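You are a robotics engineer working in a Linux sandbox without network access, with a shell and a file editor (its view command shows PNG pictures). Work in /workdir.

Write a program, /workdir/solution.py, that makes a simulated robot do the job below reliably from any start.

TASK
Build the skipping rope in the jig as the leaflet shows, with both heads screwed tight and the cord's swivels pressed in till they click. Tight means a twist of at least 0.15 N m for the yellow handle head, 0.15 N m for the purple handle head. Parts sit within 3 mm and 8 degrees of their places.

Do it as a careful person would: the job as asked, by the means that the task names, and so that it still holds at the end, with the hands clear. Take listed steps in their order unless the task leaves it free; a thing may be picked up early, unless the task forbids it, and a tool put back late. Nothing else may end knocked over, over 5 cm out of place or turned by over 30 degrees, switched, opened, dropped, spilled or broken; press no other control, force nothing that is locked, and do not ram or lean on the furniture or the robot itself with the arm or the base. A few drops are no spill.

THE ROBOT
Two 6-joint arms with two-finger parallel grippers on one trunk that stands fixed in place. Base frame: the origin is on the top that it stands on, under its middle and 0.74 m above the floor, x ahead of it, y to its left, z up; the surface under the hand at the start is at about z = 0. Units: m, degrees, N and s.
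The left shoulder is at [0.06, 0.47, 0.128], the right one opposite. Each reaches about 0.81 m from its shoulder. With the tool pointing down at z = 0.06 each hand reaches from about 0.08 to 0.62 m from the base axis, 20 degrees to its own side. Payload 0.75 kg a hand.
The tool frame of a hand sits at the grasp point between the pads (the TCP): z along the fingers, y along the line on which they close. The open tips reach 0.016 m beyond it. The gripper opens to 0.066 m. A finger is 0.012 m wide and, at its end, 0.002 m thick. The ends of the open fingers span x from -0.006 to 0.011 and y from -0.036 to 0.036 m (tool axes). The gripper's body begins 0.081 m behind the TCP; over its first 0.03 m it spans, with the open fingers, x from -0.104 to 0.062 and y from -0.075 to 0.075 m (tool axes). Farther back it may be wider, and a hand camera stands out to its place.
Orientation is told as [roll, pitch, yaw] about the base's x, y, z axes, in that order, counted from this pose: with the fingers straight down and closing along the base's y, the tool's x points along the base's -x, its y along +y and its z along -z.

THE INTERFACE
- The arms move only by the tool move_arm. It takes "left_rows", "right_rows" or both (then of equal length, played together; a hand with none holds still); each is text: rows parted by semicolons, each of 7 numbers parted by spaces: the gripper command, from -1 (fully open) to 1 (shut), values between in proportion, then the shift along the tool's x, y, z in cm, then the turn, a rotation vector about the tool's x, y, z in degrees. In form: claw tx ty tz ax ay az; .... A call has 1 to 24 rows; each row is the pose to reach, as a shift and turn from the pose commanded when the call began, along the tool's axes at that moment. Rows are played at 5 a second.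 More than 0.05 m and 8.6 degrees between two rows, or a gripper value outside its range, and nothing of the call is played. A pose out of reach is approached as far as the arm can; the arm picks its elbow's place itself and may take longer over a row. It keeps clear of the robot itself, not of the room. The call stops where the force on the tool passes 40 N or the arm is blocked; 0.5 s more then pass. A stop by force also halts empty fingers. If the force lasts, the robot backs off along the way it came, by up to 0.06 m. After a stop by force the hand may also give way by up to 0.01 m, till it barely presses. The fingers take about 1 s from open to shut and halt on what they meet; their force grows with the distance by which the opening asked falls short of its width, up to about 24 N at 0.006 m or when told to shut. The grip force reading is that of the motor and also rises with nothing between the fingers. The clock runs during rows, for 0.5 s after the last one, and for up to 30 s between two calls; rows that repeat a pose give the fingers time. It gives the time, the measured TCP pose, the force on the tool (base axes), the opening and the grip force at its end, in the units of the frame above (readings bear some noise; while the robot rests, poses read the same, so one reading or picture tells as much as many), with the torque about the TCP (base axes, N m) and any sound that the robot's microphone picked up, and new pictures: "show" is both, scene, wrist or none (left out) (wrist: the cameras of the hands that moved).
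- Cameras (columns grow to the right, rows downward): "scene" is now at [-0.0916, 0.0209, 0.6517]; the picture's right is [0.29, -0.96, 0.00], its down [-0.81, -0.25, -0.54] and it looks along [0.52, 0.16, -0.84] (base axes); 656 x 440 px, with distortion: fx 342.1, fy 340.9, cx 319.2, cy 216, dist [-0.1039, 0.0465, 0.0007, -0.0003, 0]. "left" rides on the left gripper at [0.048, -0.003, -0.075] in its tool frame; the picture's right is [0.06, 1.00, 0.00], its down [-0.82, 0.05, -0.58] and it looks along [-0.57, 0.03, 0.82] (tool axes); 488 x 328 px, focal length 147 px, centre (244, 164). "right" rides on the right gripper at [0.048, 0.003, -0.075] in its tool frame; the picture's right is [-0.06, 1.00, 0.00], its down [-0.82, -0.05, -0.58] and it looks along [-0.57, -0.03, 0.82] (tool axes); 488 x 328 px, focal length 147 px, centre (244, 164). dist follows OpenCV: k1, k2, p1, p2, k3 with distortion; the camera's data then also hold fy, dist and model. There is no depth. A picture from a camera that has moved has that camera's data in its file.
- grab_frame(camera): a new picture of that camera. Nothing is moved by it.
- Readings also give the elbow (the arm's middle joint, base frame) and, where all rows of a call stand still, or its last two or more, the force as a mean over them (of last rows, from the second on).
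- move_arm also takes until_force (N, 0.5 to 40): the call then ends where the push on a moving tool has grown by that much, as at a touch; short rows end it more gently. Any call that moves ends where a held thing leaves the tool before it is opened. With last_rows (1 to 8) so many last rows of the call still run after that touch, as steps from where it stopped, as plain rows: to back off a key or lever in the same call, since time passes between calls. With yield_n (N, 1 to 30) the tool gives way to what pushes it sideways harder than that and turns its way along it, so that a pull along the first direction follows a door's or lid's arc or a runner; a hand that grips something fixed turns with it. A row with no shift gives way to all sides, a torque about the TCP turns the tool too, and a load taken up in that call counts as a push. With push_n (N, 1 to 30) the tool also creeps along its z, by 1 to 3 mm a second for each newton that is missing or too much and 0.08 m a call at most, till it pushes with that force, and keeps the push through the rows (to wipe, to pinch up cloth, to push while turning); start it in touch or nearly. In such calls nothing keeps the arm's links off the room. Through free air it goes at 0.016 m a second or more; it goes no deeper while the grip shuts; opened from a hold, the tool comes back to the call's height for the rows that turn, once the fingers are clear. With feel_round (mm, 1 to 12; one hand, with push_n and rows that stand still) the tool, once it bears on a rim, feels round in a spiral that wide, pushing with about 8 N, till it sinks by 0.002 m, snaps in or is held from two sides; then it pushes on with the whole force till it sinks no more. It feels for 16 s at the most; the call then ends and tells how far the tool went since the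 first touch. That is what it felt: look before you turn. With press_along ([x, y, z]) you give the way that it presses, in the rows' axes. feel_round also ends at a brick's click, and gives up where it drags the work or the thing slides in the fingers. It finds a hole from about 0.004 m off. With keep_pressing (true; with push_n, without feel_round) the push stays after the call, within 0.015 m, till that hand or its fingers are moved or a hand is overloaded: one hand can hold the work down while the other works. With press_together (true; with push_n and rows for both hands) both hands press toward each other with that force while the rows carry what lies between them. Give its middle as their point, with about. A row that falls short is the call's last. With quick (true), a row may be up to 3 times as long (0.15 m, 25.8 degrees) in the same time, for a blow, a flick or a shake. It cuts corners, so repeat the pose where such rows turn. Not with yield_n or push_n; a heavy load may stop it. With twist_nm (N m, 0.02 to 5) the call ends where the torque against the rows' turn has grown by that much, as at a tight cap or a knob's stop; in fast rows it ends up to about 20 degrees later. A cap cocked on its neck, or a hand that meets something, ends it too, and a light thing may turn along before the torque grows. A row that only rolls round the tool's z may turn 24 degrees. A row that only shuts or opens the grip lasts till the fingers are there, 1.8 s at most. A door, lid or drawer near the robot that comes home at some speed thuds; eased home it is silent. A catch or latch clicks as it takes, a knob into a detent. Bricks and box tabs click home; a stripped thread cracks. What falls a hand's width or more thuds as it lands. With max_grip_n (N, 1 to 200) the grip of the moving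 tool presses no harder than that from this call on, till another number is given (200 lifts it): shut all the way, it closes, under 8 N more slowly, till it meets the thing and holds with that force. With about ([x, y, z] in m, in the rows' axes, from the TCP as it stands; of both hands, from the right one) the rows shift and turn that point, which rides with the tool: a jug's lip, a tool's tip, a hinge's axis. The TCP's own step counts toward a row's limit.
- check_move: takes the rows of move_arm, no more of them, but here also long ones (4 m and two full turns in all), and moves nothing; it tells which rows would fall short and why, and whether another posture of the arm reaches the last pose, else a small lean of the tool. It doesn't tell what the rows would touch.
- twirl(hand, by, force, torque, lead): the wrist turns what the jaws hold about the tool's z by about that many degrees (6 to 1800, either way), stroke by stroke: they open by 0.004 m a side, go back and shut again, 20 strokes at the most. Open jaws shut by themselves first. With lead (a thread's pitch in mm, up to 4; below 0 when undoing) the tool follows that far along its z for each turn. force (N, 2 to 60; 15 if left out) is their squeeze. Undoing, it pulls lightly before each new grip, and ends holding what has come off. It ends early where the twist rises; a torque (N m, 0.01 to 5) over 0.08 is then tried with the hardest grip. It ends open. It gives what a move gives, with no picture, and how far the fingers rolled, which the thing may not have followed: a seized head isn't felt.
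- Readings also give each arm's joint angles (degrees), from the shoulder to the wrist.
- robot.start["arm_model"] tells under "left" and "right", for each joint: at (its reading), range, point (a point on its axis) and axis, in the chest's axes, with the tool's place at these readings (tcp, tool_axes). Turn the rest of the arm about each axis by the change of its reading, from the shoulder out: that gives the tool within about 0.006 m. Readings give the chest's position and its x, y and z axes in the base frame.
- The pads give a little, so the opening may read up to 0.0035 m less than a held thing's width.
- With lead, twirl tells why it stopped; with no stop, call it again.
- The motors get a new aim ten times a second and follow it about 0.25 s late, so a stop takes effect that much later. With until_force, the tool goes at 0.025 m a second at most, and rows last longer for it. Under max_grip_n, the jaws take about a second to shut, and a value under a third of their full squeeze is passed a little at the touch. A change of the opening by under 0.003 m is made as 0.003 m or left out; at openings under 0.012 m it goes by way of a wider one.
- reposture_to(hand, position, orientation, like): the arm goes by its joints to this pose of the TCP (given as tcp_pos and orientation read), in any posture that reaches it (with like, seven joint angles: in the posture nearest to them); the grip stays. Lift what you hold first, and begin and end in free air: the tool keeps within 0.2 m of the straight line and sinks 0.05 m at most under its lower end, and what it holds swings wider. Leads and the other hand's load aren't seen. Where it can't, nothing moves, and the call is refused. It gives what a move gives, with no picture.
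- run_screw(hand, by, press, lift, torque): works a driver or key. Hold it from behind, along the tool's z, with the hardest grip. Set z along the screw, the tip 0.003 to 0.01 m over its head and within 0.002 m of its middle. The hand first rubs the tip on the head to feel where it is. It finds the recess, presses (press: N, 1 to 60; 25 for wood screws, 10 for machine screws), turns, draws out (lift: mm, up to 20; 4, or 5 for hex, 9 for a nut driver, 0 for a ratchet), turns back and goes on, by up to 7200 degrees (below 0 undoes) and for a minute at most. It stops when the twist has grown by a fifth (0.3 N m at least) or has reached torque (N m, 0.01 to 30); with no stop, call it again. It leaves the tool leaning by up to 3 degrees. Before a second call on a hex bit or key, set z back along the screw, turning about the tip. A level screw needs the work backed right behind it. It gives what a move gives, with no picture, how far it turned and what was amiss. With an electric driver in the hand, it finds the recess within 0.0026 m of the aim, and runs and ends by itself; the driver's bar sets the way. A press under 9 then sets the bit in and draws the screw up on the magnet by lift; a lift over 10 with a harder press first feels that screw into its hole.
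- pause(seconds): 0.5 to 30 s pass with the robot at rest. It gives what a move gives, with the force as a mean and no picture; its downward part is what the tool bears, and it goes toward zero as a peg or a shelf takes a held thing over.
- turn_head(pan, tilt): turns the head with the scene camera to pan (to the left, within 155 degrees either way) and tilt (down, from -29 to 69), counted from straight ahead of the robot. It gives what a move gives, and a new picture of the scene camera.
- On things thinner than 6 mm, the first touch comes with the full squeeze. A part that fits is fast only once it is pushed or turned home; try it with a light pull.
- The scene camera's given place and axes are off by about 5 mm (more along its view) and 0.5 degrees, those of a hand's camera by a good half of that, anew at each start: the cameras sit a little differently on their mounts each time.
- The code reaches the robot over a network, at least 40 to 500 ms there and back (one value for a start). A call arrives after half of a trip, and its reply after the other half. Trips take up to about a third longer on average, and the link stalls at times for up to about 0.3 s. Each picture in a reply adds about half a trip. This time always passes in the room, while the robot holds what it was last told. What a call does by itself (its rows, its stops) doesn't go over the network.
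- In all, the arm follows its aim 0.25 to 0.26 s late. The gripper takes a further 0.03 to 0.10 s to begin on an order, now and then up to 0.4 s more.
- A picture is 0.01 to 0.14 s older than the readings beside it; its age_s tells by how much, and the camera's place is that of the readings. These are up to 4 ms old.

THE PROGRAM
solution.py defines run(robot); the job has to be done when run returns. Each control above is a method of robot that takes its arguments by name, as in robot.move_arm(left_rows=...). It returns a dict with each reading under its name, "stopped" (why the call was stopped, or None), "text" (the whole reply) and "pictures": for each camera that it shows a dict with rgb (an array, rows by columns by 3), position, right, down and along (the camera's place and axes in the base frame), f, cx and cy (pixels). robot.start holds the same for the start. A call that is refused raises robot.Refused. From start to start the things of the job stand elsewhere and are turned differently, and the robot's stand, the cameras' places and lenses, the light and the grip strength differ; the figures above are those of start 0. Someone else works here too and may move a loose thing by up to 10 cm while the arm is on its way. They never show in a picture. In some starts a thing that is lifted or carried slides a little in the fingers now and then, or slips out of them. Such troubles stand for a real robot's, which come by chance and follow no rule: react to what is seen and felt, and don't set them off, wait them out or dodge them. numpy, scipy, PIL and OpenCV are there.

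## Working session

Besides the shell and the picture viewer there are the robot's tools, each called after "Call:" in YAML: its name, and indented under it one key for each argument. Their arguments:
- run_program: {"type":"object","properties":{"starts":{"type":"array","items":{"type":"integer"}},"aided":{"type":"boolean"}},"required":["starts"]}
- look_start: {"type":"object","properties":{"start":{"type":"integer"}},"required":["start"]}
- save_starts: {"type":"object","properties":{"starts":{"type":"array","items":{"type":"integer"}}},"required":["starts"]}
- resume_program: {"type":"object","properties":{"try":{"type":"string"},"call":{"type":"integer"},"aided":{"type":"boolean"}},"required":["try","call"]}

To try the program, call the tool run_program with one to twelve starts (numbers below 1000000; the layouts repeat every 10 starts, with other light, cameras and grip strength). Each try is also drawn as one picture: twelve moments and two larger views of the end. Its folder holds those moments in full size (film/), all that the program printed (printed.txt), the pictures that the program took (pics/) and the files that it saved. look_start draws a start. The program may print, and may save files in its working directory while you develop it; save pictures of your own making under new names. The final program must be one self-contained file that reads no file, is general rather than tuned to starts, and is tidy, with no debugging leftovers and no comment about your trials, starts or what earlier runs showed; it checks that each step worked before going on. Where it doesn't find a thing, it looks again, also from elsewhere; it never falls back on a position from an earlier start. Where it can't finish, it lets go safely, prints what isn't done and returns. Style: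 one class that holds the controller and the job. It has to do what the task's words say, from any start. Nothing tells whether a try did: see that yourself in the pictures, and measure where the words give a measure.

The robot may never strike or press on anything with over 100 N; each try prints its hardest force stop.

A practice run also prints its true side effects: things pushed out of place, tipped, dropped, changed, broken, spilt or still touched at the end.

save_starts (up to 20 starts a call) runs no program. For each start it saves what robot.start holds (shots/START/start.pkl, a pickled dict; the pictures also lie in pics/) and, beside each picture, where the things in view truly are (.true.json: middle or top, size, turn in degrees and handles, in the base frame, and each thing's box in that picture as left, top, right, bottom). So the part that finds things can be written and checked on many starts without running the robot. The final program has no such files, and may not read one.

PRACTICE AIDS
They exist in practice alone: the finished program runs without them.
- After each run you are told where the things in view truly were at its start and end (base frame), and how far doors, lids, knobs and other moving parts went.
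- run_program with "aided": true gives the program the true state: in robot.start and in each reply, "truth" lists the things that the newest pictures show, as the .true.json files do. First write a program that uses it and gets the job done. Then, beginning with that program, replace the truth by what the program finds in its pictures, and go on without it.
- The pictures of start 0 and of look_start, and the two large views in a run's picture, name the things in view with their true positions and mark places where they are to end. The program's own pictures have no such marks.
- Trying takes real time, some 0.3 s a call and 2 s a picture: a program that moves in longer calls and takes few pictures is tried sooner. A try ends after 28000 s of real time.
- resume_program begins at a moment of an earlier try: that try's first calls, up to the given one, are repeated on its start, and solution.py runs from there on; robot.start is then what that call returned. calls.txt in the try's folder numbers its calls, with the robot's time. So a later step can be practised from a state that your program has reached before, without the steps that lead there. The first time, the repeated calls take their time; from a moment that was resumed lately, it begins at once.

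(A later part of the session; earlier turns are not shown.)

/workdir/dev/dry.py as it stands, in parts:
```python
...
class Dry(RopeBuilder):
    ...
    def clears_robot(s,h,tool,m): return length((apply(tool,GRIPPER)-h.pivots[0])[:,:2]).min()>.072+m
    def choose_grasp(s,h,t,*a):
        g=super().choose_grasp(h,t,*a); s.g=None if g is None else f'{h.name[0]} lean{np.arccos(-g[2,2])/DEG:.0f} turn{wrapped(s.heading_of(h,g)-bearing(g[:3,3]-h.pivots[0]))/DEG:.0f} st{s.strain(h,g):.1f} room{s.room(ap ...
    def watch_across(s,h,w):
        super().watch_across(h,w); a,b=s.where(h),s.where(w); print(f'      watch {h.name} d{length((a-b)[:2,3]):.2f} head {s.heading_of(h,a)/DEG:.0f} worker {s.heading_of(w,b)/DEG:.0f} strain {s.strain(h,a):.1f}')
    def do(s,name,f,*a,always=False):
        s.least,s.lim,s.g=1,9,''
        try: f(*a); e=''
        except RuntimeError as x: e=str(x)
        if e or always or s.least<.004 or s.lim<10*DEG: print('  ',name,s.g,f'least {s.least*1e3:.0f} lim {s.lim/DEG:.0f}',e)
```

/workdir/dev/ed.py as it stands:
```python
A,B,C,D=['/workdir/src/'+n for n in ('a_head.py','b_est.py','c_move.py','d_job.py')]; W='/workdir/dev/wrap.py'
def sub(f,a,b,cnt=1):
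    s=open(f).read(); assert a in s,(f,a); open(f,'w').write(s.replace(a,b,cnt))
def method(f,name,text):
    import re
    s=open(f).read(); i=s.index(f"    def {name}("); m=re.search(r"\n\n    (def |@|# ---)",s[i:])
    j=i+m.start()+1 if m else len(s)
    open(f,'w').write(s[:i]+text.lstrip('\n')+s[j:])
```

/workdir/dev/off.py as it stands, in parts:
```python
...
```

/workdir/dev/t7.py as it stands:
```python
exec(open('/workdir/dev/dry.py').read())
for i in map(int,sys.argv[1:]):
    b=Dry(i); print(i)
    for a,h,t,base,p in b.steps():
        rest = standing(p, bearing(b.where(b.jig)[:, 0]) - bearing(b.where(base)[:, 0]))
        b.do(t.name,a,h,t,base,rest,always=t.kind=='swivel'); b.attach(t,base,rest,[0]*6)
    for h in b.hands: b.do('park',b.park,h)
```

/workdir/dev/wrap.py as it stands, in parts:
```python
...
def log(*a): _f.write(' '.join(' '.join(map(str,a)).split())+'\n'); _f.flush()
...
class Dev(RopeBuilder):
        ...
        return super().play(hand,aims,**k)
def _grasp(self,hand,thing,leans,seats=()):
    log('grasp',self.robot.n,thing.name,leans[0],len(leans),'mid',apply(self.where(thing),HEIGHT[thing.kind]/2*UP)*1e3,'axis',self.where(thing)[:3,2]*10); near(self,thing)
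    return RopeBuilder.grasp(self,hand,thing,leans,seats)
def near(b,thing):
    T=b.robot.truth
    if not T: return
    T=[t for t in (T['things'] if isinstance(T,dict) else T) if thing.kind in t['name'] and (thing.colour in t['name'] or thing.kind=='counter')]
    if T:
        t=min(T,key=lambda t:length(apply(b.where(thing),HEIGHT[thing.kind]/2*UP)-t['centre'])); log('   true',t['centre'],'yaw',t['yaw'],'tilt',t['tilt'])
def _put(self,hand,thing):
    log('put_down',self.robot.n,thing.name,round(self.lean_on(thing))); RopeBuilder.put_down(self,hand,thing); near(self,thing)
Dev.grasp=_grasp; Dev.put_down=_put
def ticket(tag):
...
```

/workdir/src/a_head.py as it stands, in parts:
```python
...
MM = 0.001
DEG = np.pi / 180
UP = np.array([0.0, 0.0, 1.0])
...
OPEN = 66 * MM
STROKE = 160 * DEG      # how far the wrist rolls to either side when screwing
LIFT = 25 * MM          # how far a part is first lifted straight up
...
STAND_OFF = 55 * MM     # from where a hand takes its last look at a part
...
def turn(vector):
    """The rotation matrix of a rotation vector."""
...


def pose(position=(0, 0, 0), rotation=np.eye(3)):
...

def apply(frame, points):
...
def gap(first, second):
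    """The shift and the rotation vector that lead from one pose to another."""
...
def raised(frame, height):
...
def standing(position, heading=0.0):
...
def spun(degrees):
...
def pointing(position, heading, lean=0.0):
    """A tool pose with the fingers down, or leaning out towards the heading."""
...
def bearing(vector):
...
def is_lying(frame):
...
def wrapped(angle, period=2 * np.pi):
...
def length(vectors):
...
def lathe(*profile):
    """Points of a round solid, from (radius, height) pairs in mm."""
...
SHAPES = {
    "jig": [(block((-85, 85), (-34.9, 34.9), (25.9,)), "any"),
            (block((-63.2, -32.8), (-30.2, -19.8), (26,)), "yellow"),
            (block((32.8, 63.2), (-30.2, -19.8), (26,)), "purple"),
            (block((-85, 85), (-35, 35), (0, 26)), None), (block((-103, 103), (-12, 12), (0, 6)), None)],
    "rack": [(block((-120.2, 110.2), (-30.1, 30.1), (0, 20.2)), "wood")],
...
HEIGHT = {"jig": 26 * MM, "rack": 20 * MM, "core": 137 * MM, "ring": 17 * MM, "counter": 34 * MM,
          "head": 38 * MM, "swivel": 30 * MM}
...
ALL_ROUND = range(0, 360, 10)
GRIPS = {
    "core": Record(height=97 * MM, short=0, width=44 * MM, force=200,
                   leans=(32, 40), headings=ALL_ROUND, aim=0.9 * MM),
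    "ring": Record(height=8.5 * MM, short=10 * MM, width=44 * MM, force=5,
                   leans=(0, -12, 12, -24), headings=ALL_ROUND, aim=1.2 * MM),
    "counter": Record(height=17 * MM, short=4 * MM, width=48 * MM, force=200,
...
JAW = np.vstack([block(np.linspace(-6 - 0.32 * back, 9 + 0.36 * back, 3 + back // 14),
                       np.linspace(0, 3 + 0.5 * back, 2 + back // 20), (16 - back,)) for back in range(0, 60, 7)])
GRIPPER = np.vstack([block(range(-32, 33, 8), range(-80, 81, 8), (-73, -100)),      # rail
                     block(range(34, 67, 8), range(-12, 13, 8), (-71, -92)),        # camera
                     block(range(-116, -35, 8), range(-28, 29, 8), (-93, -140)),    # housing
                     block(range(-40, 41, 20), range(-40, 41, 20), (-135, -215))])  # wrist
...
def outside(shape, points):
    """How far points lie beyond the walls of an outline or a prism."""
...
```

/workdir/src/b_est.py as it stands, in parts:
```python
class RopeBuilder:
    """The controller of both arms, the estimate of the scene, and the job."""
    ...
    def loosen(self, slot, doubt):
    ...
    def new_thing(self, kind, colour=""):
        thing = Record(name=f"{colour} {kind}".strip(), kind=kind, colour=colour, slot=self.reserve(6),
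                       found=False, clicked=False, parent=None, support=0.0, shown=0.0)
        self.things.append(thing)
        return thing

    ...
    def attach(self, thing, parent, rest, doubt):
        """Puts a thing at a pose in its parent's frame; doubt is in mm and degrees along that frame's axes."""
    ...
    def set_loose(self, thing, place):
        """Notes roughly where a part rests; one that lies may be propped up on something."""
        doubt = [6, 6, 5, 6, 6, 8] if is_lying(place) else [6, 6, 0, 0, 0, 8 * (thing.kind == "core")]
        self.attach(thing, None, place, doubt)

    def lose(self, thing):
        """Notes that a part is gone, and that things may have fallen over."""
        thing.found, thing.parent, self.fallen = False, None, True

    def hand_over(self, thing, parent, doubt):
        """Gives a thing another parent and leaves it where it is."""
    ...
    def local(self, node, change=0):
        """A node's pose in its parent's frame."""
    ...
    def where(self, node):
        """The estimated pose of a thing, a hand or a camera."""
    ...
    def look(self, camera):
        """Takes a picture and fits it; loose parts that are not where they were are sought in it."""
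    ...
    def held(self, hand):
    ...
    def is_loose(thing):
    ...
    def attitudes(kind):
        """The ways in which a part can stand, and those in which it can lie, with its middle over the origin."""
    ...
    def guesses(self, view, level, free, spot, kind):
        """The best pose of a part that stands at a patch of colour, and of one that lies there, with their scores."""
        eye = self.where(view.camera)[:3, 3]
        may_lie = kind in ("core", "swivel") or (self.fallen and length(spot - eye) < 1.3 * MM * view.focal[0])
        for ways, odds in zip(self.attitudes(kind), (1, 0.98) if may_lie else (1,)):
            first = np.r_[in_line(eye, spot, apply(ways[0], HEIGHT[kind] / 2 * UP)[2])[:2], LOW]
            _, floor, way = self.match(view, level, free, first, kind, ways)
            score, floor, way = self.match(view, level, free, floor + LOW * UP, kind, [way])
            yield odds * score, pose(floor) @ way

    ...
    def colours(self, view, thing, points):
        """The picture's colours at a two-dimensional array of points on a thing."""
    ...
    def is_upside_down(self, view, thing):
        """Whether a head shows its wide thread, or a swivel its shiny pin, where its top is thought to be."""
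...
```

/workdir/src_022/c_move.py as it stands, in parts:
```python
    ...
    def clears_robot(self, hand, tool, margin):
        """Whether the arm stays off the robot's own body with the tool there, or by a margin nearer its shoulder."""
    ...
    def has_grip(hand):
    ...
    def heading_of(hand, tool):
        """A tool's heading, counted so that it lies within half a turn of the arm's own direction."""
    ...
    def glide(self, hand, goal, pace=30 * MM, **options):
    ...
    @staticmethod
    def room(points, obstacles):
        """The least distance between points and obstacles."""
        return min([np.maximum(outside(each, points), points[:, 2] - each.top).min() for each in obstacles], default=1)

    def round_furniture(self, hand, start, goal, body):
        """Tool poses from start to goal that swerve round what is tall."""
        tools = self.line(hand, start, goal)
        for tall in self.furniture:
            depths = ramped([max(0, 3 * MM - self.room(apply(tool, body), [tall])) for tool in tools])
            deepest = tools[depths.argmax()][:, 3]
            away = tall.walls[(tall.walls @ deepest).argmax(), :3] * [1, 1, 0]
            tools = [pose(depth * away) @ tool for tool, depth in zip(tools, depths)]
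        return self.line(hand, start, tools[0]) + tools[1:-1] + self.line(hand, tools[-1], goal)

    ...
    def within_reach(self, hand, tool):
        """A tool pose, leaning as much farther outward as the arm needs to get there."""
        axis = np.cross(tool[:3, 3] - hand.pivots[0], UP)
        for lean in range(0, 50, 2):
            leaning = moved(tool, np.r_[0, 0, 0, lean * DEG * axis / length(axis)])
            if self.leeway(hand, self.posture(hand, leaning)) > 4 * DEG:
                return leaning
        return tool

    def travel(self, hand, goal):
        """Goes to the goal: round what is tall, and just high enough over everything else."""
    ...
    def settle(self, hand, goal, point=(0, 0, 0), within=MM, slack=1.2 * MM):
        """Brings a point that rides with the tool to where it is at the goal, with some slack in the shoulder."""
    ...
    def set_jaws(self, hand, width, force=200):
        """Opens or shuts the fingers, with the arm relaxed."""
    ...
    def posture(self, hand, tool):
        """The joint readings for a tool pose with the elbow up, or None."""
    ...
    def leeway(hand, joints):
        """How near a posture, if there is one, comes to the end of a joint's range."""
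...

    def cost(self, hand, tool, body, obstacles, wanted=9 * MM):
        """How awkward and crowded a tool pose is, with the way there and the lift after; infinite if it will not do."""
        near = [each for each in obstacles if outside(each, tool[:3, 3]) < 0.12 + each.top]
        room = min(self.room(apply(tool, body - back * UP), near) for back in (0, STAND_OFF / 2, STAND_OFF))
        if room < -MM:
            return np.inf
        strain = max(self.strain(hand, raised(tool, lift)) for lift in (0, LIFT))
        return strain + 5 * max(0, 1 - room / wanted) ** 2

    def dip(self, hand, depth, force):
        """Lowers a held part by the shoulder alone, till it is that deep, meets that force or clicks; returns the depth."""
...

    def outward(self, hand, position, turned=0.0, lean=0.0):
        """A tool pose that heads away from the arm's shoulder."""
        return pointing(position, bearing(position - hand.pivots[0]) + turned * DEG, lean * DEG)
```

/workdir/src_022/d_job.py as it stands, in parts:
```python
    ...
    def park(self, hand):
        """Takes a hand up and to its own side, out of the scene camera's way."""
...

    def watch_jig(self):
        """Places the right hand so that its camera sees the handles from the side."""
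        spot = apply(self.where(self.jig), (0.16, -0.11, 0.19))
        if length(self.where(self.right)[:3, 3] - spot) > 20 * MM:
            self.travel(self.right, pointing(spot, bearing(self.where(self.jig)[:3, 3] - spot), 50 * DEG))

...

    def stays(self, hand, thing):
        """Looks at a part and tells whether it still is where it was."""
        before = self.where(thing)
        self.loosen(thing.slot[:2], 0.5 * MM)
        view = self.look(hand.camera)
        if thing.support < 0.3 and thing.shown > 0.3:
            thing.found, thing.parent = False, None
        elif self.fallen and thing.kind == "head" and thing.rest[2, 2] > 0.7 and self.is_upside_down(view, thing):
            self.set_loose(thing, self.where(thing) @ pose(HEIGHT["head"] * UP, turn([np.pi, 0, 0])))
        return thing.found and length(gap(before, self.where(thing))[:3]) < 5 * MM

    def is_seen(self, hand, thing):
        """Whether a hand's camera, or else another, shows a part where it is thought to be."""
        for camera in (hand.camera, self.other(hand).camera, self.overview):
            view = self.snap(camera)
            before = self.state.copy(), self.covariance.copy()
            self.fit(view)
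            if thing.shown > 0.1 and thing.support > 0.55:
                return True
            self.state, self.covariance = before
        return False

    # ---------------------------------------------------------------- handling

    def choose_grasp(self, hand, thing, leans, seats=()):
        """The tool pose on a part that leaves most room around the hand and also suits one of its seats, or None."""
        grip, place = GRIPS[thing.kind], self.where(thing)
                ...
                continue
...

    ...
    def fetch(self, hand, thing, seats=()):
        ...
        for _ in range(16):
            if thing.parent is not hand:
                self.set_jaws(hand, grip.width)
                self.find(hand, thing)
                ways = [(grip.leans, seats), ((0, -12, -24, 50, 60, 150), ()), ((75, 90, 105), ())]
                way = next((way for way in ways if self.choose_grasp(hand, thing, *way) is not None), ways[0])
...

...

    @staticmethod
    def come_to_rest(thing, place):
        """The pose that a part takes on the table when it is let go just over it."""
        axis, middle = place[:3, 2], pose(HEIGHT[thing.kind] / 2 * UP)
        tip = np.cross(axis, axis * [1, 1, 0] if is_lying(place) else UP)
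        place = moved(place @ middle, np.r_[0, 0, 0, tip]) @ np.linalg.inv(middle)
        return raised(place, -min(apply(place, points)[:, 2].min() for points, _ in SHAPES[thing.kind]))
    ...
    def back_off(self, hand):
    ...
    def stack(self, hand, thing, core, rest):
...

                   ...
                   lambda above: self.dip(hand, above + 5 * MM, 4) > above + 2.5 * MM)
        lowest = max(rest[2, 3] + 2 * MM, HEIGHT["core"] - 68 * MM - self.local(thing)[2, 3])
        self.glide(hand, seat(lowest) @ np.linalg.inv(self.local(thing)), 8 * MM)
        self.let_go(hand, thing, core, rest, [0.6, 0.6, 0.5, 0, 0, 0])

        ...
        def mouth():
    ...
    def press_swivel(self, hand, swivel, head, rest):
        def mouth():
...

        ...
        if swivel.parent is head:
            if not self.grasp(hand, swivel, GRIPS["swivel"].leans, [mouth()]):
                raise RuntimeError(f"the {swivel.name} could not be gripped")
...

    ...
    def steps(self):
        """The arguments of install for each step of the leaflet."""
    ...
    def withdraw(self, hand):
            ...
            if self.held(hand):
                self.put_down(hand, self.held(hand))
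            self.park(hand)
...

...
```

View /workdir/v/a.jpg

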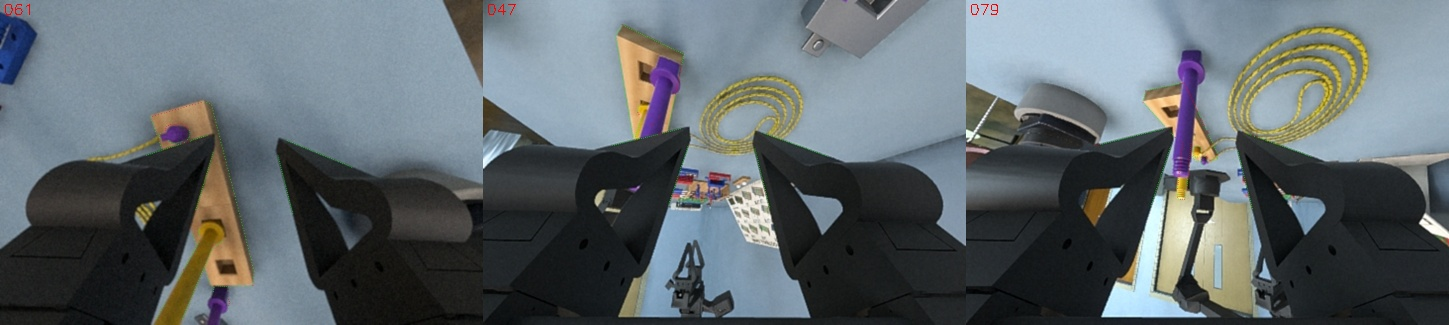

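```bash
cd /workdir && cat > /tmp/e3.py <<'E'
exec(open('/workdir/dev/ed.py').read())
sub(B,'''        may_lie = kind in ("core", "swivel") or (self.fallen and length(spot - eye) < 1.3 * MM * view.focal[0])
        for ways, odds in zip(self.attitudes(kind), (1, 0.98) if may_lie else (1,)):''',
'''        can_tell = {"core": eye[2] > 0.26, "swivel": True}.get(kind, length(spot - eye) < 1.3 * MM * view.focal[0])
        for ways, odds in zip(self.attitudes(kind), (1, 0.98) if can_tell and self.fallen else (1,)):''')
method(C,'room','''
    def room(points, obstacles):
        """The least distance between points and obstacles, up to 40 mm."""
        least = 40 * MM
        for obstacle in obstacles:
            low = points[points[:, 2] < obstacle.top + least]
            least = np.maximum(outside(obstacle, low), low[:, 2] - obstacle.top).min(initial=least)
        return least
''')
method(C,'cost','''
    def cost(self, hand, tool, body, obstacles, wanted=9 * MM):
        """How awkward and crowded a tool pose is, with the way there and the lift after; infinite if it will not do."""
        strain = max(self.strain(hand, raised(tool, lift)) for lift in (0, LIFT))
        if strain == np.inf or apply(tool, GRIPPER)[:, 2].min() < 10 * MM:
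            return np.inf
        room = self.room(np.vstack([apply(tool, body - back * UP) for back in (0, STAND_OFF / 2, STAND_OFF)]),
                         [each for each in obstacles if outside(each, tool[:3, 3]) < 0.25])
        return np.inf if room < -MM else strain + 5 * max(0, 1 - room / wanted) ** 2
''')
method(D,'find','''
    def lookouts(self, hand):
        """Brings one camera after another to a place from where it may see a missing part."""
        yield hand.camera
        self.glide(hand, self.within_reach(hand, raised(self.where(hand), max(0, 0.2 - self.where(hand)[2, 3]))))
        for each in self.hands:
            self.park(each)
        yield self.overview
        for each in (hand, self.other(hand)):
            self.set_jaws(each, OPEN)
            for reach, swing in itertools.product((0.3, 0.42, 0.2), (30, 55, 80, 0, -30)):
                tool = self.outward(each, self.around(each, reach, swing) + 0.2 * UP)
                if self.cost(each, tool, self.body(each, OPEN), self.obstacles(each)) < 3:
                    self.travel(each, tool)
                    yield each.camera
            self.park(each)

    def find(self, hand, thing):
        """Looks from one place after another until a missing part turns up."""
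        cameras = self.lookouts(hand)
        while not thing.found:
            camera = next(cameras, None)
            if camera is None:
                raise RuntimeError(f"the {thing.name} is nowhere to be seen")
            self.look(camera)
            if thing.found and camera.parent is self.other(hand):
                self.park(camera.parent)
''')
sub(C,'''    def outward(self, hand, position''','''    @staticmethod
    def around(hand, reach, swing):
        """A spot on the table, that far from an arm's shoulder and swung that many degrees toward the other arm."""
        return hand.pivots[0] * [1, 1, 0] + reach * spun(-np.sign(hand.pivots[0, 1]) * swing)[:3, 0]

    def outward(self, hand, position''')
method(D,'stays','''
    def stays(self, hand, thing):
        """Takes a close look at a part and tells whether it is where it was thought to be."""
        before = self.where(thing)
        self.loosen(thing.slot[:2], 0.5 * MM)
        view = self.look(hand.camera)
        if thing.support < 0.3 and thing.shown > 0.3:
            thing.found, thing.parent = False, None
        elif self.fallen and thing.found and self.is_loose(thing) and thing.kind != "core":
            if thing.support < 0.75:
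                thing.found = False
                view = self.look(hand.camera)
                thing.found = True
            self.tell_ends(view, thing)
        return thing.found and length(gap(before, self.where(thing))[:3]) < 5 * MM

    def tell_ends(self, view, thing):
        """Turns the estimate of a part end over end if the picture shows it the other way round."""
        if self.is_upside_down(view, thing):
            heights = SHAPES[thing.kind][0][0][:, 2]
            over = self.local(thing) @ pose((heights.min() + heights.max()) * UP, turn([0, np.pi, 0]))
            self.attach(thing, thing.parent, over, [2, 2, 1] + [4 * (thing.kind == "swivel")] * 3)
''')
s=open(D).read(); i=s.index("    def choose_grasp"); j=s.index("    @staticmethod\n    def come_to_rest")
open(D,'w').write(s[:i]+'''    def holds(self, hand, thing, leans, seats=()):
        """Yields the holds with the fingers square across a part that also suit one of its seats: (cost, tool)."""
        grip, place = GRIPS[thing.kind], self.where(thing)
        body, obstacles = self.body(hand, grip.width), self.obstacles(hand, thing, thing.parent)
        height = grip.height * (0.87 if is_lying(place) else 1)
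        for lean, heading in itertools.product(leans, grip.headings if seats else ALL_ROUND):
            tool = self.off_table(place @ pointing(height * UP, heading * DEG, lean * DEG), grip.short)
            if tool[2, 2] < -0.45 and abs(tool[2, 1]) < 0.2:
                cost = self.cost(hand, tool, body, obstacles)
                if cost < np.inf and seats:
                    cost += min(self.cost(hand, seat @ np.linalg.inv(place) @ tool, body, obstacles) for seat in seats)
                    cost += ((heading - 90) / 42) ** 6 * (grip.headings != ALL_ROUND)
                yield cost + abs(lean - grip.leans[0]) / 60 + 50 * tool[2, 1] ** 2, tool

    def rough_holds(self, hand, thing):
        """Yields the holds from any side, with wider jaws, that are only good for moving a part: (cost, tool)."""
        grip, place = GRIPS[thing.kind], self.where(thing)
        body, obstacles = self.body(hand, grip.width + WIDER), self.obstacles(hand)
        shares = (1,) if not is_lying(place) else (0.87, 0.45, 1.25) if thing.kind == "core" else (0.9,)
        for share, lean, heading in itertools.product(shares, (0, -20, 25, 45), ALL_ROUND):
            tool = self.off_table(pointing(apply(place, share * grip.height * UP), heading * DEG, lean * DEG), grip.short)
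            askew = (tool[:, 1] @ place[:, 2]) ** 2
            if askew < 0.2 or thing.kind != "core":
                yield self.cost(hand, tool, body, obstacles) + abs(lean) / 60 + askew * (11 - 10 * askew), tool

    @staticmethod
    def off_table(tool, short):
        """A tool pose drawn back along the fingers by that much, or by what keeps their tips off the table."""
        tool = tool @ pose(-np.clip((20 * MM - tool[2, 3]) / max(-tool[2, 2], 0.4), short, 11 * MM) * UP)
        return raised(tool, max(0, 2 * MM - apply(tool, JAW)[:, 2].min()))

    def first_clear(self, hand, options):
        """Of (cost, tool pose, ...) options the cheapest that keeps off the robot's body: its first pose, or None."""
        for cost, *tools in sorted(options, key=lambda option: option[0]):
            if cost < np.inf and all(self.clears_robot(hand, tool @ pose(-STAND_OFF * UP), 8 * MM)
                                     and self.clears_robot(hand, tool, 3 * MM) for tool in tools):
                return tools[0]
        return None

    def choose_grasp(self, hand, thing, seats):
        """The hand, jaws' width and tool pose to take a part: ready for use, else to set it upright, else to move it."""
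        grip, other = GRIPS[thing.kind], self.other(hand)
        ways = [(hand, grip.width, self.holds(hand, thing, grip.leans, seats)),
                (hand, grip.width, self.holds(hand, thing, (0, -12, -24, 50, 60, -50, -60, 150))),
                (hand, grip.width + WIDER, self.rough_holds(hand, thing)),
                (other, grip.width + WIDER, self.rough_holds(other, thing))]
        for taker, width, options in ways[:None if thing.parent in (None, self.rack) else 1]:
            tool = self.first_clear(taker, options)
            if tool is not None:
                return taker, width, tool
        thing.found = not self.is_loose(thing)
        raise RuntimeError(f"there is no way to take hold of the {thing.name}")

    def grasp(self, worker, thing, seats):
        """Makes one attempt to take hold of a part; returns whether a hand has it."""
        hand, width, tool = self.choose_grasp(worker, thing, seats)
        self.make_way(self.other(hand), tool)
        self.set_jaws(hand, width)
        self.travel(hand, tool @ pose(-STAND_OFF * UP))
        if not self.stays(hand, thing):
            return False
        taker, jaws, tool = self.choose_grasp(worker, thing, seats)
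        if taker is not hand or jaws != width:
            return False
        if length(gap(self.where(hand), tool)[3:]) > 5 * DEG:
            self.travel(hand, tool @ pose(-STAND_OFF * UP))
        self.glide(hand, tool, 15 * MM)
        self.settle(hand, tool)
        self.set_jaws(hand, 0, GRIPS[thing.kind].force)
        if self.has_grip(hand):
            lying = is_lying(self.where(thing))
            self.hand_over(thing, hand, [1.5, 1.5, 1.5, 3, 2, 3] if lying else [1, 1.5, 0.5, 1, 0.5, 0])
            spin = self.local(thing)[:3, 2] * 3 * DEG * (thing.kind == "core")
            self.covariance[np.ix_(thing.slot[3:], thing.slot[3:])] += np.outer(spin, spin)
            self.tell_ends(self.look(hand.camera), thing)
            if not (lying and self.is_ready(thing) and thing.support < 0.45):
                return True
        self.lose(thing)
        self.set_jaws(hand, width)
        self.back_off(hand)
        return False

    def fetch(self, hand, thing, seats=()):
        """Takes a part and lifts it; one that lies, or stands awkwardly, is first put down on a free spot."""
        for _ in range(16):
            if thing.parent is hand and self.is_ready(thing):
                return
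            if any(thing.parent is each for each in self.hands):
                self.put_down(thing.parent, thing, hand)
            else:
                self.find(hand, thing)
                if self.grasp(hand, thing, seats):
                    self.glide(thing.parent, raised(self.where(thing.parent), LIFT), 10 * MM)
        raise RuntimeError(f"the {thing.name} could not be picked up")

    def lean_on(self, thing):
        """The tool's lean, in degrees, at which a held part is upright."""
        across, _, along = self.local(thing)[:3, 2]
        return np.arctan2(-across, -along) / DEG

    def is_square(self, thing):
        return abs(self.local(thing)[1, 2]) < 0.25

    def is_ready(self, thing):
        """Whether a part is held so that it can be fitted."""
        leans = GRIPS[thing.kind].leans
        return self.is_square(thing) and min(leans) - 8 < self.lean_on(thing) < max(leans) + 8

    def put_down(self, hand, thing, worker):
        """Stands a held part where the working hand can take it well; if it is not held for that, it is laid there."""
        self.look(hand.camera)
        grip, lean, width = GRIPS[thing.kind], self.lean_on(thing), hand.opening + 16 * MM
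        leans = [(20, np.clip(wrapped(lean - 90, 180), -30, 45))]
        if self.is_square(thing) and abs(lean) < 68 and thing.kind != "swivel":
            leans.append((0, lean if thing.kind == "core" else np.clip(lean, -35, 45)))
        body, obstacles, options = self.body(hand, width), self.obstacles(hand), []
        for (cost, lean), reach, swing, turned in itertools.product(
                leans, np.arange(0.22, 0.6, 0.05), range(-15, 91, 15), (0, 50, -50, 100, -100, 150, -150)):
            tool = self.outward(hand, self.around(hand, reach, swing), turned, lean)
            tool = raised(tool, MM - apply(tool, body)[:, 2].min())
            place = tool @ self.local(thing)
            spot = apply(place, grip.height * UP)
            again = (pointing(spot, bearing(place[:, 2]), -30 * DEG) if is_lying(place)
                     else self.outward(worker, spot, 0, grip.leans[0]))
            cost += self.cost(hand, tool, body, obstacles, 30 * MM) + 2 * length(gap(self.where(hand), tool)[:3])
            if cost < np.inf:
                cost += min(self.cost(worker, again, body, obstacles, 30 * MM), 5 + 20 * length(spot - worker.pivots[0]))
            options.append((cost, tool, again) if hand is worker else (cost, tool))
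        tool = self.first_clear(hand, options)
        if tool is None:
            raise RuntimeError(f"there is no room to put down the {thing.name}")
        self.make_way(self.other(hand), tool)
        self.travel(hand, raised(tool, LIFT))
        if thing.kind == "core" and not is_lying(self.where(thing)):
            self.look(hand.camera)
            tool = self.come_to_rest(thing, tool @ self.local(thing)) @ np.linalg.inv(self.local(thing))
        self.glide(hand, tool, 8 * MM)
        self.set_loose(thing, self.come_to_rest(thing, self.where(thing)))
        self.set_jaws(hand, width)
        self.back_off(hand)
        self.fallen = True
        self.stays(hand, thing)

'''+s[j:])
sub(D,'''    def watch_jig(self):''','''    def make_way(self, hand, tool):
        """Parks a hand if the other is going to come near it."""
        if length(gap(self.where(hand), tool)[:2]) < 0.25 or self.fallen:
            self.park(hand)

    def watch_jig(self):''')
sub(D,'''self.grasp(hand, swivel, GRIPS["swivel"].leans, [mouth()])''','''self.grasp(hand, swivel, [mouth()])''')
sub(A,'''STROKE = 160''','''WIDER = 14 * MM         # how much farther the jaws open for a part that may lie askew
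STROKE = 160''')
E
python3 /tmp/e3.py; grep -n "park\|watch_jig" src/d_job.py | cut -c1-140
```

```text
3:    def park(self, hand):
12:            self.park(hand)
14:    def watch_jig(self):
41:            self.park(hand)
68:        self.park(self.right)
75:            self.park(each)
84:            self.park(each)
95:                self.park(camera.parent)
350:        self.watch_jig()
401:            self.watch_jig()
426:        self.park(other)
448:        self.park(other)
472:        self.park(self.right)
482:        self.park(self.left)
525:            self.park(hand)
527:            print(f"The {hand.name} hand could not be parked: {trouble}")
536:            self.park(self.right)
```

```bash
cd /workdir && cat > /tmp/e4.py <<'E'
exec(open('/workdir/dev/ed.py').read())
method(D,'make_way','''
    def make_way(self, hand, tool):
        """Parks a hand unless the other, going to a tool pose, will stay well on its own side."""
        ahead = (self.where(hand)[1, 3] - apply(tool, [0 * UP, -0.15 * UP])[:, 1]) * np.sign(hand.pivots[0, 1])
        if ahead.min() < 0.19:
            self.park(hand)
''')
sub(B,'''        can_tell = {"core": eye[2] > 0.26, "swivel": True}.get(kind, length(spot - eye) < 1.3 * MM * view.focal[0])
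        for ways, odds in zip(self.attitudes(kind), (1, 0.98) if can_tell and self.fallen else (1,)):''',
'''        close = length(spot - eye) < 1.3 * MM * view.focal[0]
        may_lie = {"core": eye[2] > 0.26, "swivel": True}.get(kind, self.fallen and close)
        for ways, odds in zip(self.attitudes(kind), (1, 0.98) if may_lie else (1,)):''')
sub(D,"(20 * MM - tool[2, 3])","(18 * MM - tool[2, 3])")
sub(B,"found=False, clicked=False,","found=False, fell=False, clicked=False,")
sub(B,"""        self.attach(thing, None, place, doubt)
""","""        self.attach(thing, None, place, doubt)
        thing.fell |= is_lying(place)
""")
sub(B,"thing.found, thing.parent, self.fallen = False, None, True","thing.found, thing.parent = False, None\n        thing.fell = self.fallen = True")
sub(D,"elif self.fallen and thing.found and self.is_loose(thing)","elif thing.fell and thing.found and self.is_loose(thing)")
sub(D,"        if self.is_upside_down(view, thing):","        if thing.fell and self.is_upside_down(view, thing):")
sub(D,"""        self.set_loose(thing, self.come_to_rest(thing, self.where(thing)))
        self.set_jaws(hand, width)
        self.back_off(hand)
        self.fallen = True
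""","""        place = self.come_to_rest(thing, self.where(thing))
        self.lose(thing)
        self.set_loose(thing, place)
        self.set_jaws(hand, width)
        self.back_off(hand)
""")
sub(D,"""        if thing.parent is not hand:
            self.set_jaws(hand, GRIPS[thing.kind].width)
            return
        spot""","""        if thing.parent is self.other(hand):
            hand = thing.parent
        if thing.parent is not hand:
            self.set_jaws(hand, GRIPS[thing.kind].width)
            return
        spot""")
sub(D,"self.put_down(hand, self.held(hand))","self.put_down(hand, self.held(hand), hand)")
s=open(W).read(); i=s.index("def _grasp"); j=s.index("def near")
s=s[:i]+'''def _grasp(self,hand,thing,seats):
    t0=time.process_time(); r=None
    try: r=RopeBuilder.choose_grasp(self,hand,thing,seats); return r
    finally:
        if thing.fell or r is None:
            log('grasp',self.robot.n,thing.name,'mid',apply(self.where(thing),HEIGHT[thing.kind]/2*UP)*1e3,'axis',self.where(thing)[:3,2]*10,r and f'{r[0].name} w{r[1]*1e3:.0f} lean{np.arcsin(-r[2][2,0])/DEG:.0f} head{bearing(r[2][:,1])/DEG-90:.0f}',f'{time.process_time()-t0:.0f}s'); near(self,thing)
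'''+s[j:]
s=s.replace("def _put(self,hand,thing):","def _put(self,hand,thing,w):").replace("RopeBuilder.put_down(self,hand,thing)","RopeBuilder.put_down(self,hand,thing,w)").replace("Dev.grasp=_grasp","Dev.choose_grasp=_grasp")
s+='''def _ud(self,view,thing):
    r=RopeBuilder.is_upside_down(self,view,thing); log(' ends',self.robot.n,thing.name,'FLIP' if r else 'ok',np.median(self.colours(view, thing, [lathe((5.2, 38)), lathe((10, 38))]).mean(-1), 1) if thing.kind=='head' else ''); return r
Dev.is_upside_down=_ud
'''
open(W,'w').write(s)
f='/workdir/dev/dry.py'; s=open(f).read(); i=s.index("    def choose_grasp"); j=s.index("    def watch_across")
s=s[:i]+'''    def choose_grasp(s,h,t,*a):
        h,w,g=r=super().choose_grasp(h,t,*a); x=f'[{h.name[0]} w{w*1e3:.0f} lean{np.arcsin(-g[2,0])/DEG:.0f} turn{wrapped(s.heading_of(h,g)-bearing(g[:3,3]-h.pivots[0]))/DEG:.0f} st{s.strain(h,g):.1f} room{s.room(apply(g,s.body(h,w)),s.obstacles(h,t,t.parent))*1e3:.0f}]'
        if not s.g.endswith(x): s.g+=x
        return r
    def is_upside_down(s,*a): return False
    def make_way(s,h,t):
        a=h.joints.copy(); super().make_way(h,t); s.g+='P'*bool(np.any(a!=h.joints))
    def face_display(s,*a): pass
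'''+s[j:]
open(f,'w').write(s)
E
python3 /tmp/e4.py; nproc; export OMP_NUM_THREADS=1 OPENBLAS_NUM_THREADS=1; time (for i in 0 1 2 3 4 5 6 7 8 9; do python3 dev/t7.py $i > /tmp/d$i.txt 2>&1 & done; wait); cat /tmp/d?.txt | grep -v watch | cut -c1-150
```

```text
2
0
   yellow swivel [l w30 lean30 turn70 st1.1 room30] least 32 lim 12 
   purple swivel [r w30 lean30 turn22 st1.9 room40] least 40 lim 23 
1
   purple ring [l w44 lean-24 turn42 st0.3 room4] least -1 lim 13 
   yellow ring [l w44 lean-0 turn-51 st0.4 room13] least -0 lim 14 
   yellow swivel [l w30 lean20 turn18 st0.4 room21] least 26 lim 16 
   purple swivel [r w30 lean40 turn-95 st1.2 room36] least 2 lim 23 
2
   yellow head [l w46 lean-0 turn120 st0.7 room0] least 1 lim 15 
   yellow swivel [l w30 lean20 turn33 st0.6 room21] least 40 lim 16 
   purple swivel [r w30 lean40 turn-74 st1.4 room40] least 40 lim 24 
3
   yellow swivel [l w30 lean40 turn29 st1.0 room33] least 23 lim 11 
   purple swivel [r w30 lean40 turn-32 st2.7 room40] least 40 lim 24 
4
   purple ring [l w44 lean-24 turn-125 st1.0 room5] least -1 lim 15 
   yellow ring [l w44 lean-0 turn7 st0.3 room15] least -0 lim 15 
   yellow swivel [l w30 lean40 turn39 st1.1 room33] least 22 lim 11 
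   purple swivel [r w30 lean55 turn-23 st5.6 room40] least 25 lim 23 
5
   yellow swivel [l w30 lean48 turn47 st1.5 room34] least 18 lim 7 
   purple swivel [r w30 lean30 turn22 st1.9 room40] least 40 lim 22 
6
   purple ring [l w44 lean-24 turn43 st0.3 room2] least -2 lim 14 
   yellow ring [l w44 lean-0 turn-3 st0.3 room14] least -1 lim 15 
   yellow swivel [l w30 lean40 turn28 st0.9 room30] least 19 lim 13 
   purple swivel [r w30 lean40 turn-29 st3.0 room40] least 40 lim 24 
7
   yellow swivel [l w30 lean30 turn42 st0.8 room27] least 30 lim 16 
   purple swivel [r w30 lean40 turn-49 st1.9 room40] least 40 lim 23 
8
   yellow swivel [l w30 lean30 turn30 st0.8 room30] least 34 lim 12 
   purple swivel [r w30 lean30 turn-23 st1.9 room40] least 40 lim 23 
9
   yellow swivel [l w30 lean20 turn32 st0.5 room21] least 40 lim 16 
   purple swivel [r w30 lean40 turn-75 st1.4 room40] least 40 lim 24 
real	2m18.227s
user	4m32.576s
sys	0m1.239s
```

```bash
cd /workdir && export OMP_NUM_THREADS=1 OPENBLAS_NUM_THREADS=1; sed 's/b=Dry(i);/b=Dry(i); b.v=1;/' dev/t7.py > /tmp/t7v.py; python3 /tmp/t7v.py 6 | grep -v '\[\]$' | cut -c1-150 | head -30
```

```text
6
      [342.99 193.07  91.39] t[-16.65  16.3 ] h136 [44. 28. 80.  0. 96. -0.] [145]
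      [343.   193.06  86.33] t[-16.65  16.3 ] h136 [44. 28. 81.  0. 95. -0.] [145]
      [343.03 193.03  82.22] t[-16.65  16.3 ] h136 [44. 28. 81.  0. 95. -0.] [145]
      [343.03 193.03  79.2 ] t[-16.65  16.3 ] h136 [44. 28. 81.  0. 94. -0.] [133, 145]
      [343.03 193.04  77.35] t[-16.65  16.3 ] h136 [44. 29. 82.  0. 94. -0.] [133, 145]
      [343.02 193.04  76.73] t[-16.65  16.3 ] h136 [44. 29. 82.  0. 94. -0.] [133, 145]
   purple ring [l w44 lean-24 turn43 st0.3 room2] least -2 lim 14 
      [343.05 193.01  81.83] t[-16.65  16.3 ] h136 [44. 28. 81.  0. 95. -0.] [133, 145]
   yellow ring [l w44 lean-0 turn-3 st0.3 room14] least -1 lim 15 
      watch right d0.11 head 53 worker -32 strain 0.9
   yellow swivel [l w30 lean40 turn28 st0.9 room30] least 19 lim 13 
      watch left d0.14 head -54 worker 24 strain 1.1
   purple swivel [r w30 lean40 turn-29 st3.0 room40] least 40 lim 24 
```

```bash
cd /workdir && export OMP_NUM_THREADS=1 OPENBLAS_NUM_THREADS=1; python3 - <<'E'
exec(open('/workdir/dev/ed.py').read())
sub(D,"""        lowest = max(rest[2, 3] + 2 * MM, HEIGHT["core"] - 68 * MM - self.local(thing)[2, 3])
""","""        throat = 68 * MM + self.local(thing)[2, 3] - 20 * MM * abs(self.local(thing)[0, 2])   # up to the gripper's body
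        lowest = max(rest[2, 3] + 2 * MM, HEIGHT["core"] - throat)
""")
E
cat > dev/t12.py <<'E'
exec(open('/workdir/dev/dry.py').read())
def one(seed,v=0):
    rng=np.random.default_rng(seed); i=seed%10; b=Dry(i); b.v=v
    kind=['core','swivel','swivel','core','head','ring','counter'][seed%7]
    k=rng.choice({'core':[0,1],'swivel':[17,18],'head':[14,16],'ring':[2,3,5,8,12],'counter':[10]}[kind])
    for j,(a,h,t,base,p) in enumerate(b.steps()):
        rest = standing(p, bearing(b.where(b.jig)[:, 0]) - bearing(b.where(base)[:, 0]))
        if j==k: break
        b.attach(t,base,rest,[0]*6)
    p0,p1=b.where(t)[:3,3],b.where(base)[:3,3]; b.lose(t); obs=b.obstacles(h)
    while 1:
        s=(p0+(p1-p0)*rng.random()+rng.normal(0,.04,3))*[1,1,0]; W=b.attitudes(kind)[1]; P=pose(s)@W[rng.integers(len(W))]
        pts=np.vstack([apply(P,q) for q,_ in SHAPES[kind]]+[apply(P,np.outer(np.linspace(0,HEIGHT[kind],20),UP))])
        if b.room(pts,obs)>0: break
    b.set_loose(t,P); t0=time.time()
    if kind not in('core','swivel'): b.watch_jig()
    b.do(f'{seed} {t.name} {(s[:2]*1e3).round()} ax{bearing(P[:,2])/DEG:.0f} r{b.room(pts,obs)*1e3:.0f}',a,h,t,base,rest,always=True)
if len(sys.argv)==2: one(int(sys.argv[1]),1)
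else:
    for seed in (range(*map(int,sys.argv[1:])) if sys.argv[1]!='l' else map(int,sys.argv[2:])): one(seed); sys.stdout.flush()
E
time (timeout 560 python3 dev/t12.py 0 44 2 > /tmp/a.txt 2>&1 & timeout 560 python3 dev/t12.py 1 44 2 > /tmp/b.txt 2>&1; wait); cat /tmp/a.txt /tmp/b.txt | sed 's/ st[0-9.]*//g; s/lean//g; s/turn/t/g; s/room/r/g' | cut -c1-230
```

```text
   0 yellow core [310.   9.] ax-24 r28 [l w58 -0 t38 r10][l w44 -40 t-5 r23][l w44 32 t-0 r40] least 14 lim 11 
      watch left d0.11 head -24 worker 70rain 1.4
   2 purple swivel [275.  42.] ax60 r16 [r w44 -20 t173 r12][r w30 -40 t-79 r40] least 15 lim 5 
   4 purple head [454. 242.] ax-30 r40 [l w46 -30 t0 r40][l w46 0 t0 r40] least 18 lim 7 
   6 white counter [460. 147.] ax75 r40 [l w48 -30 t114 r16]P[l w48 -30 t114 r16][l w48 0 t-0 r23] least 26 lim 1 
      watch left d0.11 head -30 worker 70rain 1.4
   8 purple swivel [234.  76.] ax105 r10 [r w44 -20 t117 r5][r w30 -40 t-34 r40] least -11 lim 23 
   10 yellow core [265. 116.] ax108 r8 [l w44 -33 t166 r4][l w44 32 t-1 r40] least 8 lim 5 
   12 yellow ring [254. 413.] ax45 r40 [l w44 -40 t60 r30][l w44 0 t-1 r28] least 19 lim 7 
   14 purple core [250. -90.] ax-66 r9 [l w58 25 t32 r1][l w44 -40 t67 r25][l w44 32 t-10 r40] least 3 lim 11 
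   16 purple swivel [350.   0.] ax0 r23 [r w30 -29 t-57 r2] least 40 lim 5 the right hand cannot reach [ 0.39 -0.01  0.07]
   18 purple head [317. 283.] ax120 r14 [l w46 29 t-24 r13][l w46 1 t-0 r24] least 15 lim 15 
   20 white counter [476. 360.] ax30 r29 [l w48 -40 t45 r22][l w48 0 t0 r40] least 17 lim 14 
      watch left d0.11 head -24 worker 70rain 1.4
   22 purple swivel [334.  16.] ax120 r6 [r w44 45 t50 r7][r w30 -40 t-88 r40] least 15 lim 3 
   24 purple core [336.  34.] ax-162 r4 [l w44 33 t77 r-1][l w44 32 t-0 r40] least 26 lim 1 
   26 yellow ring [462. 496.] ax75 r10 [l w44 -40 t71 r14][l w44 0 t1 r37] least 19 lim 14 
   28 yellow core [ 187. -119.] ax180 r9 [l w44 -34 t-100 r40][l w44 32 t1 r40] least -5 lim 5 
      watch right d0.21 head 97 worker 60rain 1.2
   30 yellow swivel [223.   0.] ax75 r40 [l w30 -29 t145 r21] least 15 lim 7 
   32 purple head [383. 291.] ax45 r23 [l w46 -40 t74 r31][l w46 0 t-0 r40] least 15 lim 13 
   34 white counter [365. 260.] ax75 r2 [l w48 -30 t110 r5][l w48 0 t0 r40] least 17 lim 7 
      watch right d0.21 head 97 worker 70rain 1.2
   36 yellow swivel [340.  14.] ax15 r21 [l w44 -20 t-102 r3][l w30 -40 t73 r35] least 7 lim 3 
   38 purple core [324.   9.] ax174 r16 [l w58 -0 t-122 r10][l w44 -40 t-5 r31][l w44 32 t-10 r40] least 2 lim 4 
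   40 purple ring [433. 170.] ax120 r40 [l w58 -0 t-21 r11]P[l w58 -0 t-21 r11][l w44 -30 t-79 r40][l w44 0 t-1 r40] least 5 lim 6 
   42 purple core [292.  26.] ax162 r12 [l w44 -34 t-134 r13][l w44 32 t-9 r40] least 26 lim 5 
      watch right d0.11 head 52 worker -70rain 0.9
   1 yellow swivel [213.  39.] ax30 r7 [l w44 -0 t-0 r15][l w30 -40 t49 r40] least 15 lim 33 
   3 yellow core [225. -27.] ax6 r14 [l w58 -0 t84 r30][l w44 -40 t-4 r32][l w44 32 t0 r40] least 11 lim 3 
   5 yellow ring [348. 264.] ax135 r10 [l w44 29 t-10 r7][l w44 1 t0 r40] least 18 lim 23 
   7 yellow core [294. -36.] ax-108 r14 [l w58 -0 t-47 r26][l w44 -40 t2 r32][l w44 32 t0 r40] least 11 lim 11 
      watch right d0.21 head 97 worker 70rain 1.2
   9 yellow swivel [151. -20.] ax-60 r18 [l w44 -0 t39 r7][l w30 -40 t-20 r31] least 10 lim 3 
   11 yellow head [470. 196.] ax45 r40 [l w46 -40 t79 r40][l w46 0 t0 r38] least 15 lim 15 
   13 white counter [224. 250.] ax30 r40 [l w48 -40 t83 r9][l w48 0 t-0 r40] least 17 lim 7 
      watch left d0.11 head -25 worker 80rain 1.4
   15 purple swivel [272.  -9.] ax-120 r8 [r w30 -29 t174 r7] least 19 lim 13 
   17 yellow core [132.  -8.] ax0 r3 [l w58 -20 t84 r18][l w44 -40 t0 r33][l w44 32 t0 r40] least 11 lim 11 
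   19 purple ring [354. 275.] ax165 r13 [l w44 -29 t-161 r4]P[l w44 0 t-1 r40] least 5 lim 9 
   21 purple core [226. 144.] ax-84 r36 [l w44 -34 t-20 r11][l w44 32 t-9 r40] least 11 lim 5 
      watch right d0.17 head 98 worker 55rain 1.2
   23 yellow swivel [427.   5.] ax-165 r40 [l w30 -30 t-112 r7] least 7 lim 9 
   25 purple head [419. 359.] ax45 r40 [l w46 -40 t62 r40][l w46 0 t-0 r40] least 15 lim 13 
   27 white counter [405. 282.] ax75 r1 [l w62 -0 t9 r8][l w48 -40 t45 r17][l w48 0 t0 r40] least 8 lim 14 
      watch left d0.11 head -24 worker 70rain 1.4
   29 purple swivel [267. -34.] ax75 r9 [r w44 -0 t-75 r7][r w30 -40 t35 r40] least 15 lim 10 
   31 yellow core [271.   3.] ax132 r5 [l w58 -0 t-2 r7][l w44 -40 t-65 r40][l w44 32 t0 r40] least 3 lim 11 
   33 yellow ring [294. 298.] ax75 r40 [l w44 -30 t110 r29][l w44 0 t1 r28] least 16 lim 11 
   35 purple core [185. -72.] ax-120 r5 [l w58 25 t-40 r9][l w44 -40 t-53 r27][l w44 32 t-10 r40] least 3 lim 11 
   37 yellow swivel [239.  95.] ax-120 r40 [l w30 -30 t-54 r21] least 18 lim 32 the left hand cannot reach [0.41 0.03 0.21]
   39 purple head [398. 245.] ax180 r3 [l w60 -20 t33 r8][l w46 -40 t-80 r40][l w46 0 t-0 r40] least 15 lim 1 
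   41 white counter [420. 217.] ax150 r23 [l w62 -0 t5 r7][l w48 -40 t80 r33][l w48 0 t0 r28] least 8 lim 11 
      watch left d0.14 head -71 worker 5rain 1.3
   43 purple swivel [ 369. -101.] ax-60 r40 [r w30 -30 t-109 r24] least 14 lim 22 
real	2m45.260s
user	5m19.869s
sys	0m0.320s
```

```bash
cd /workdir && export OMP_NUM_THREADS=1 OPENBLAS_NUM_THREADS=1; for s in 8 28; do python3 dev/t12.py $s | grep -v '\[\]$' | cut -c1-130 | awk 'NR%2==1' | head -9; done; python3 dev/t12.py 37 | cut -c1-130 | tail -12
```

```text
      [194.08  -1.49  45.07] t[19.56 -1.22] h-4 [ 82.  31.  84. -22.  66. -85.] [650]
      [185.29 -54.24  45.06] t[19.21 -3.88] h-11 [ 82.  23.  97. -22.  64. -76.] [650]
      [154.73 -97.88  45.05] t[18.46 -6.54] h-20 [ 86.  17. 106. -22.  64. -64.] [650]
      [ 110.48 -123.59   45.05] t[17.6  -8.61] h-26 [ 92.  14. 111. -19.  66. -53.] [650]
      [  66.41 -194.82   67.27] t[  7.79 -25.54] h-73 [ 93.  11. 113.  -6.  83. -11.] [650]
      [  70.48 -185.99   65.61] t[  2.19 -29.2 ] h-86 [ 90.  15. 108.  -2.  87.  -4.] [650]
   8 purple swivel [234.  76.] ax105 r10 [r w44 lean-20 turn117 st0.8 room5][r w30 lean-40 turn-34 st0.2 room40] least -11 lim 23 
      [161.58 -81.79  65.37] t[21.48 -2.77] h-8 [ 87.  43.  58. -23.  76. -95.] [650]
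      [166.79 -40.21  84.62] t[ 7.46 -2.23] h-17 [  81.   34.   68.   -7.   75. -114.] [650]
      [143.7   -6.01  84.61] t[-0.89  0.39] h-22 [  80.   29.   77.    1.   75. -123.] [650]
   28 yellow core [ 187. -119.] ax180 r9 [l w44 lean-34 turn-100 st1.1 room40][l w44 lean32 turn1 st0.8 room40] least -5 lim 5 
   37 yellow swivel [239.  95.] ax-120 r40 [l w30 lean-30 turn-54 st0.4 room21] least 18 lim 32 the left hand cannot reach [0.41 0
```

```bash
cd /workdir && export OMP_NUM_THREADS=1 OPENBLAS_NUM_THREADS=1; python3 - <<'E'
exec(open('/workdir/dev/ed.py').read())
sub(C,"axis = np.cross(tool[:3, 3] - hand.pivots[0], UP)","axis = np.cross(tool[:3, 2], tool[:3, 3] - hand.pivots[0])")
sub(C,"for tall in self.furniture:","for tall in 2 * self.furniture:")
sub(D,"range(-15, 91, 15)","range(-15, 76, 15)")
sub(C,"""        if strain == np.inf or apply(tool, GRIPPER)[:, 2].min() < 10 * MM:
""","""        if (strain == np.inf or apply(tool, GRIPPER)[:, 2].min() < 10 * MM
                or self.leeway(hand, self.posture(hand, tool @ pose(-STAND_OFF * UP))) < 6 * DEG):
""")
E
cat > /tmp/r12.sh <<'E'
cd /workdir; (timeout 560 python3 dev/t12.py $1 $2 2 > /tmp/a.txt 2>&1 & timeout 560 python3 dev/t12.py $(($1+1)) $2 2 > /tmp/b.txt 2>&1; wait); cat /tmp/a.txt /tmp/b.txt | grep -v watch | sed 's/ st[0-9.]*//g; s/lean//g; s/turn/t/g; s/room/r/g' | cut -c1-250 > /tmp/c.txt; wc -l /tmp/c.txt; grep -E 'least -|lim -|lim [0-9]+ [a-z]|Error|File' /tmp/c.txt
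E
python3 dev/t12.py l 8 16 28 37 | cut -c1-220; sh /tmp/r12.sh 44 154
```

```text
      watch left d0.11 head -30 worker 70 strain 1.4
   8 purple swivel [234.  76.] ax105 r10 [r w44 lean-20 turn117 st0.8 room5][r w30 lean-40 turn15 st0.2 room33] least 1 lim 14 
      watch left d0.14 head -54 worker 20 strain 1.1
   16 purple swivel [350.   0.] ax0 r23 [r w44 lean-0 turn12 st0.3 room5][r w30 lean-40 turn-20 st0.2 room33] least 5 lim 15 
   28 yellow core [ 187. -119.] ax180 r9 [l w44 lean-34 turn-100 st1.1 room40][l w44 lean32 turn8 st0.9 room40] least 8 lim 9 
      watch right d0.17 head 96 worker 55 strain 1.2
   37 yellow swivel [239.  95.] ax-120 r40 [l w30 lean-30 turn-54 st0.4 room21] least 15 lim 11 
110 /tmp/c.txt
   98 purple core [312.   6.] ax162 r10  least 1000 lim 516 there is no way to take hold of the purple core
   112 purple core [239.  54.] ax-108 r3 [l w44 34 t140 r13][l w44 32 t2 r40] least -1 lim 5 
   91 yellow core [274.  98.] ax96 r11 [l w58 45 t128 r-1][l w44 -40 t-80 r40][l w44 32 t0 r40] least 1 lim -311 
```

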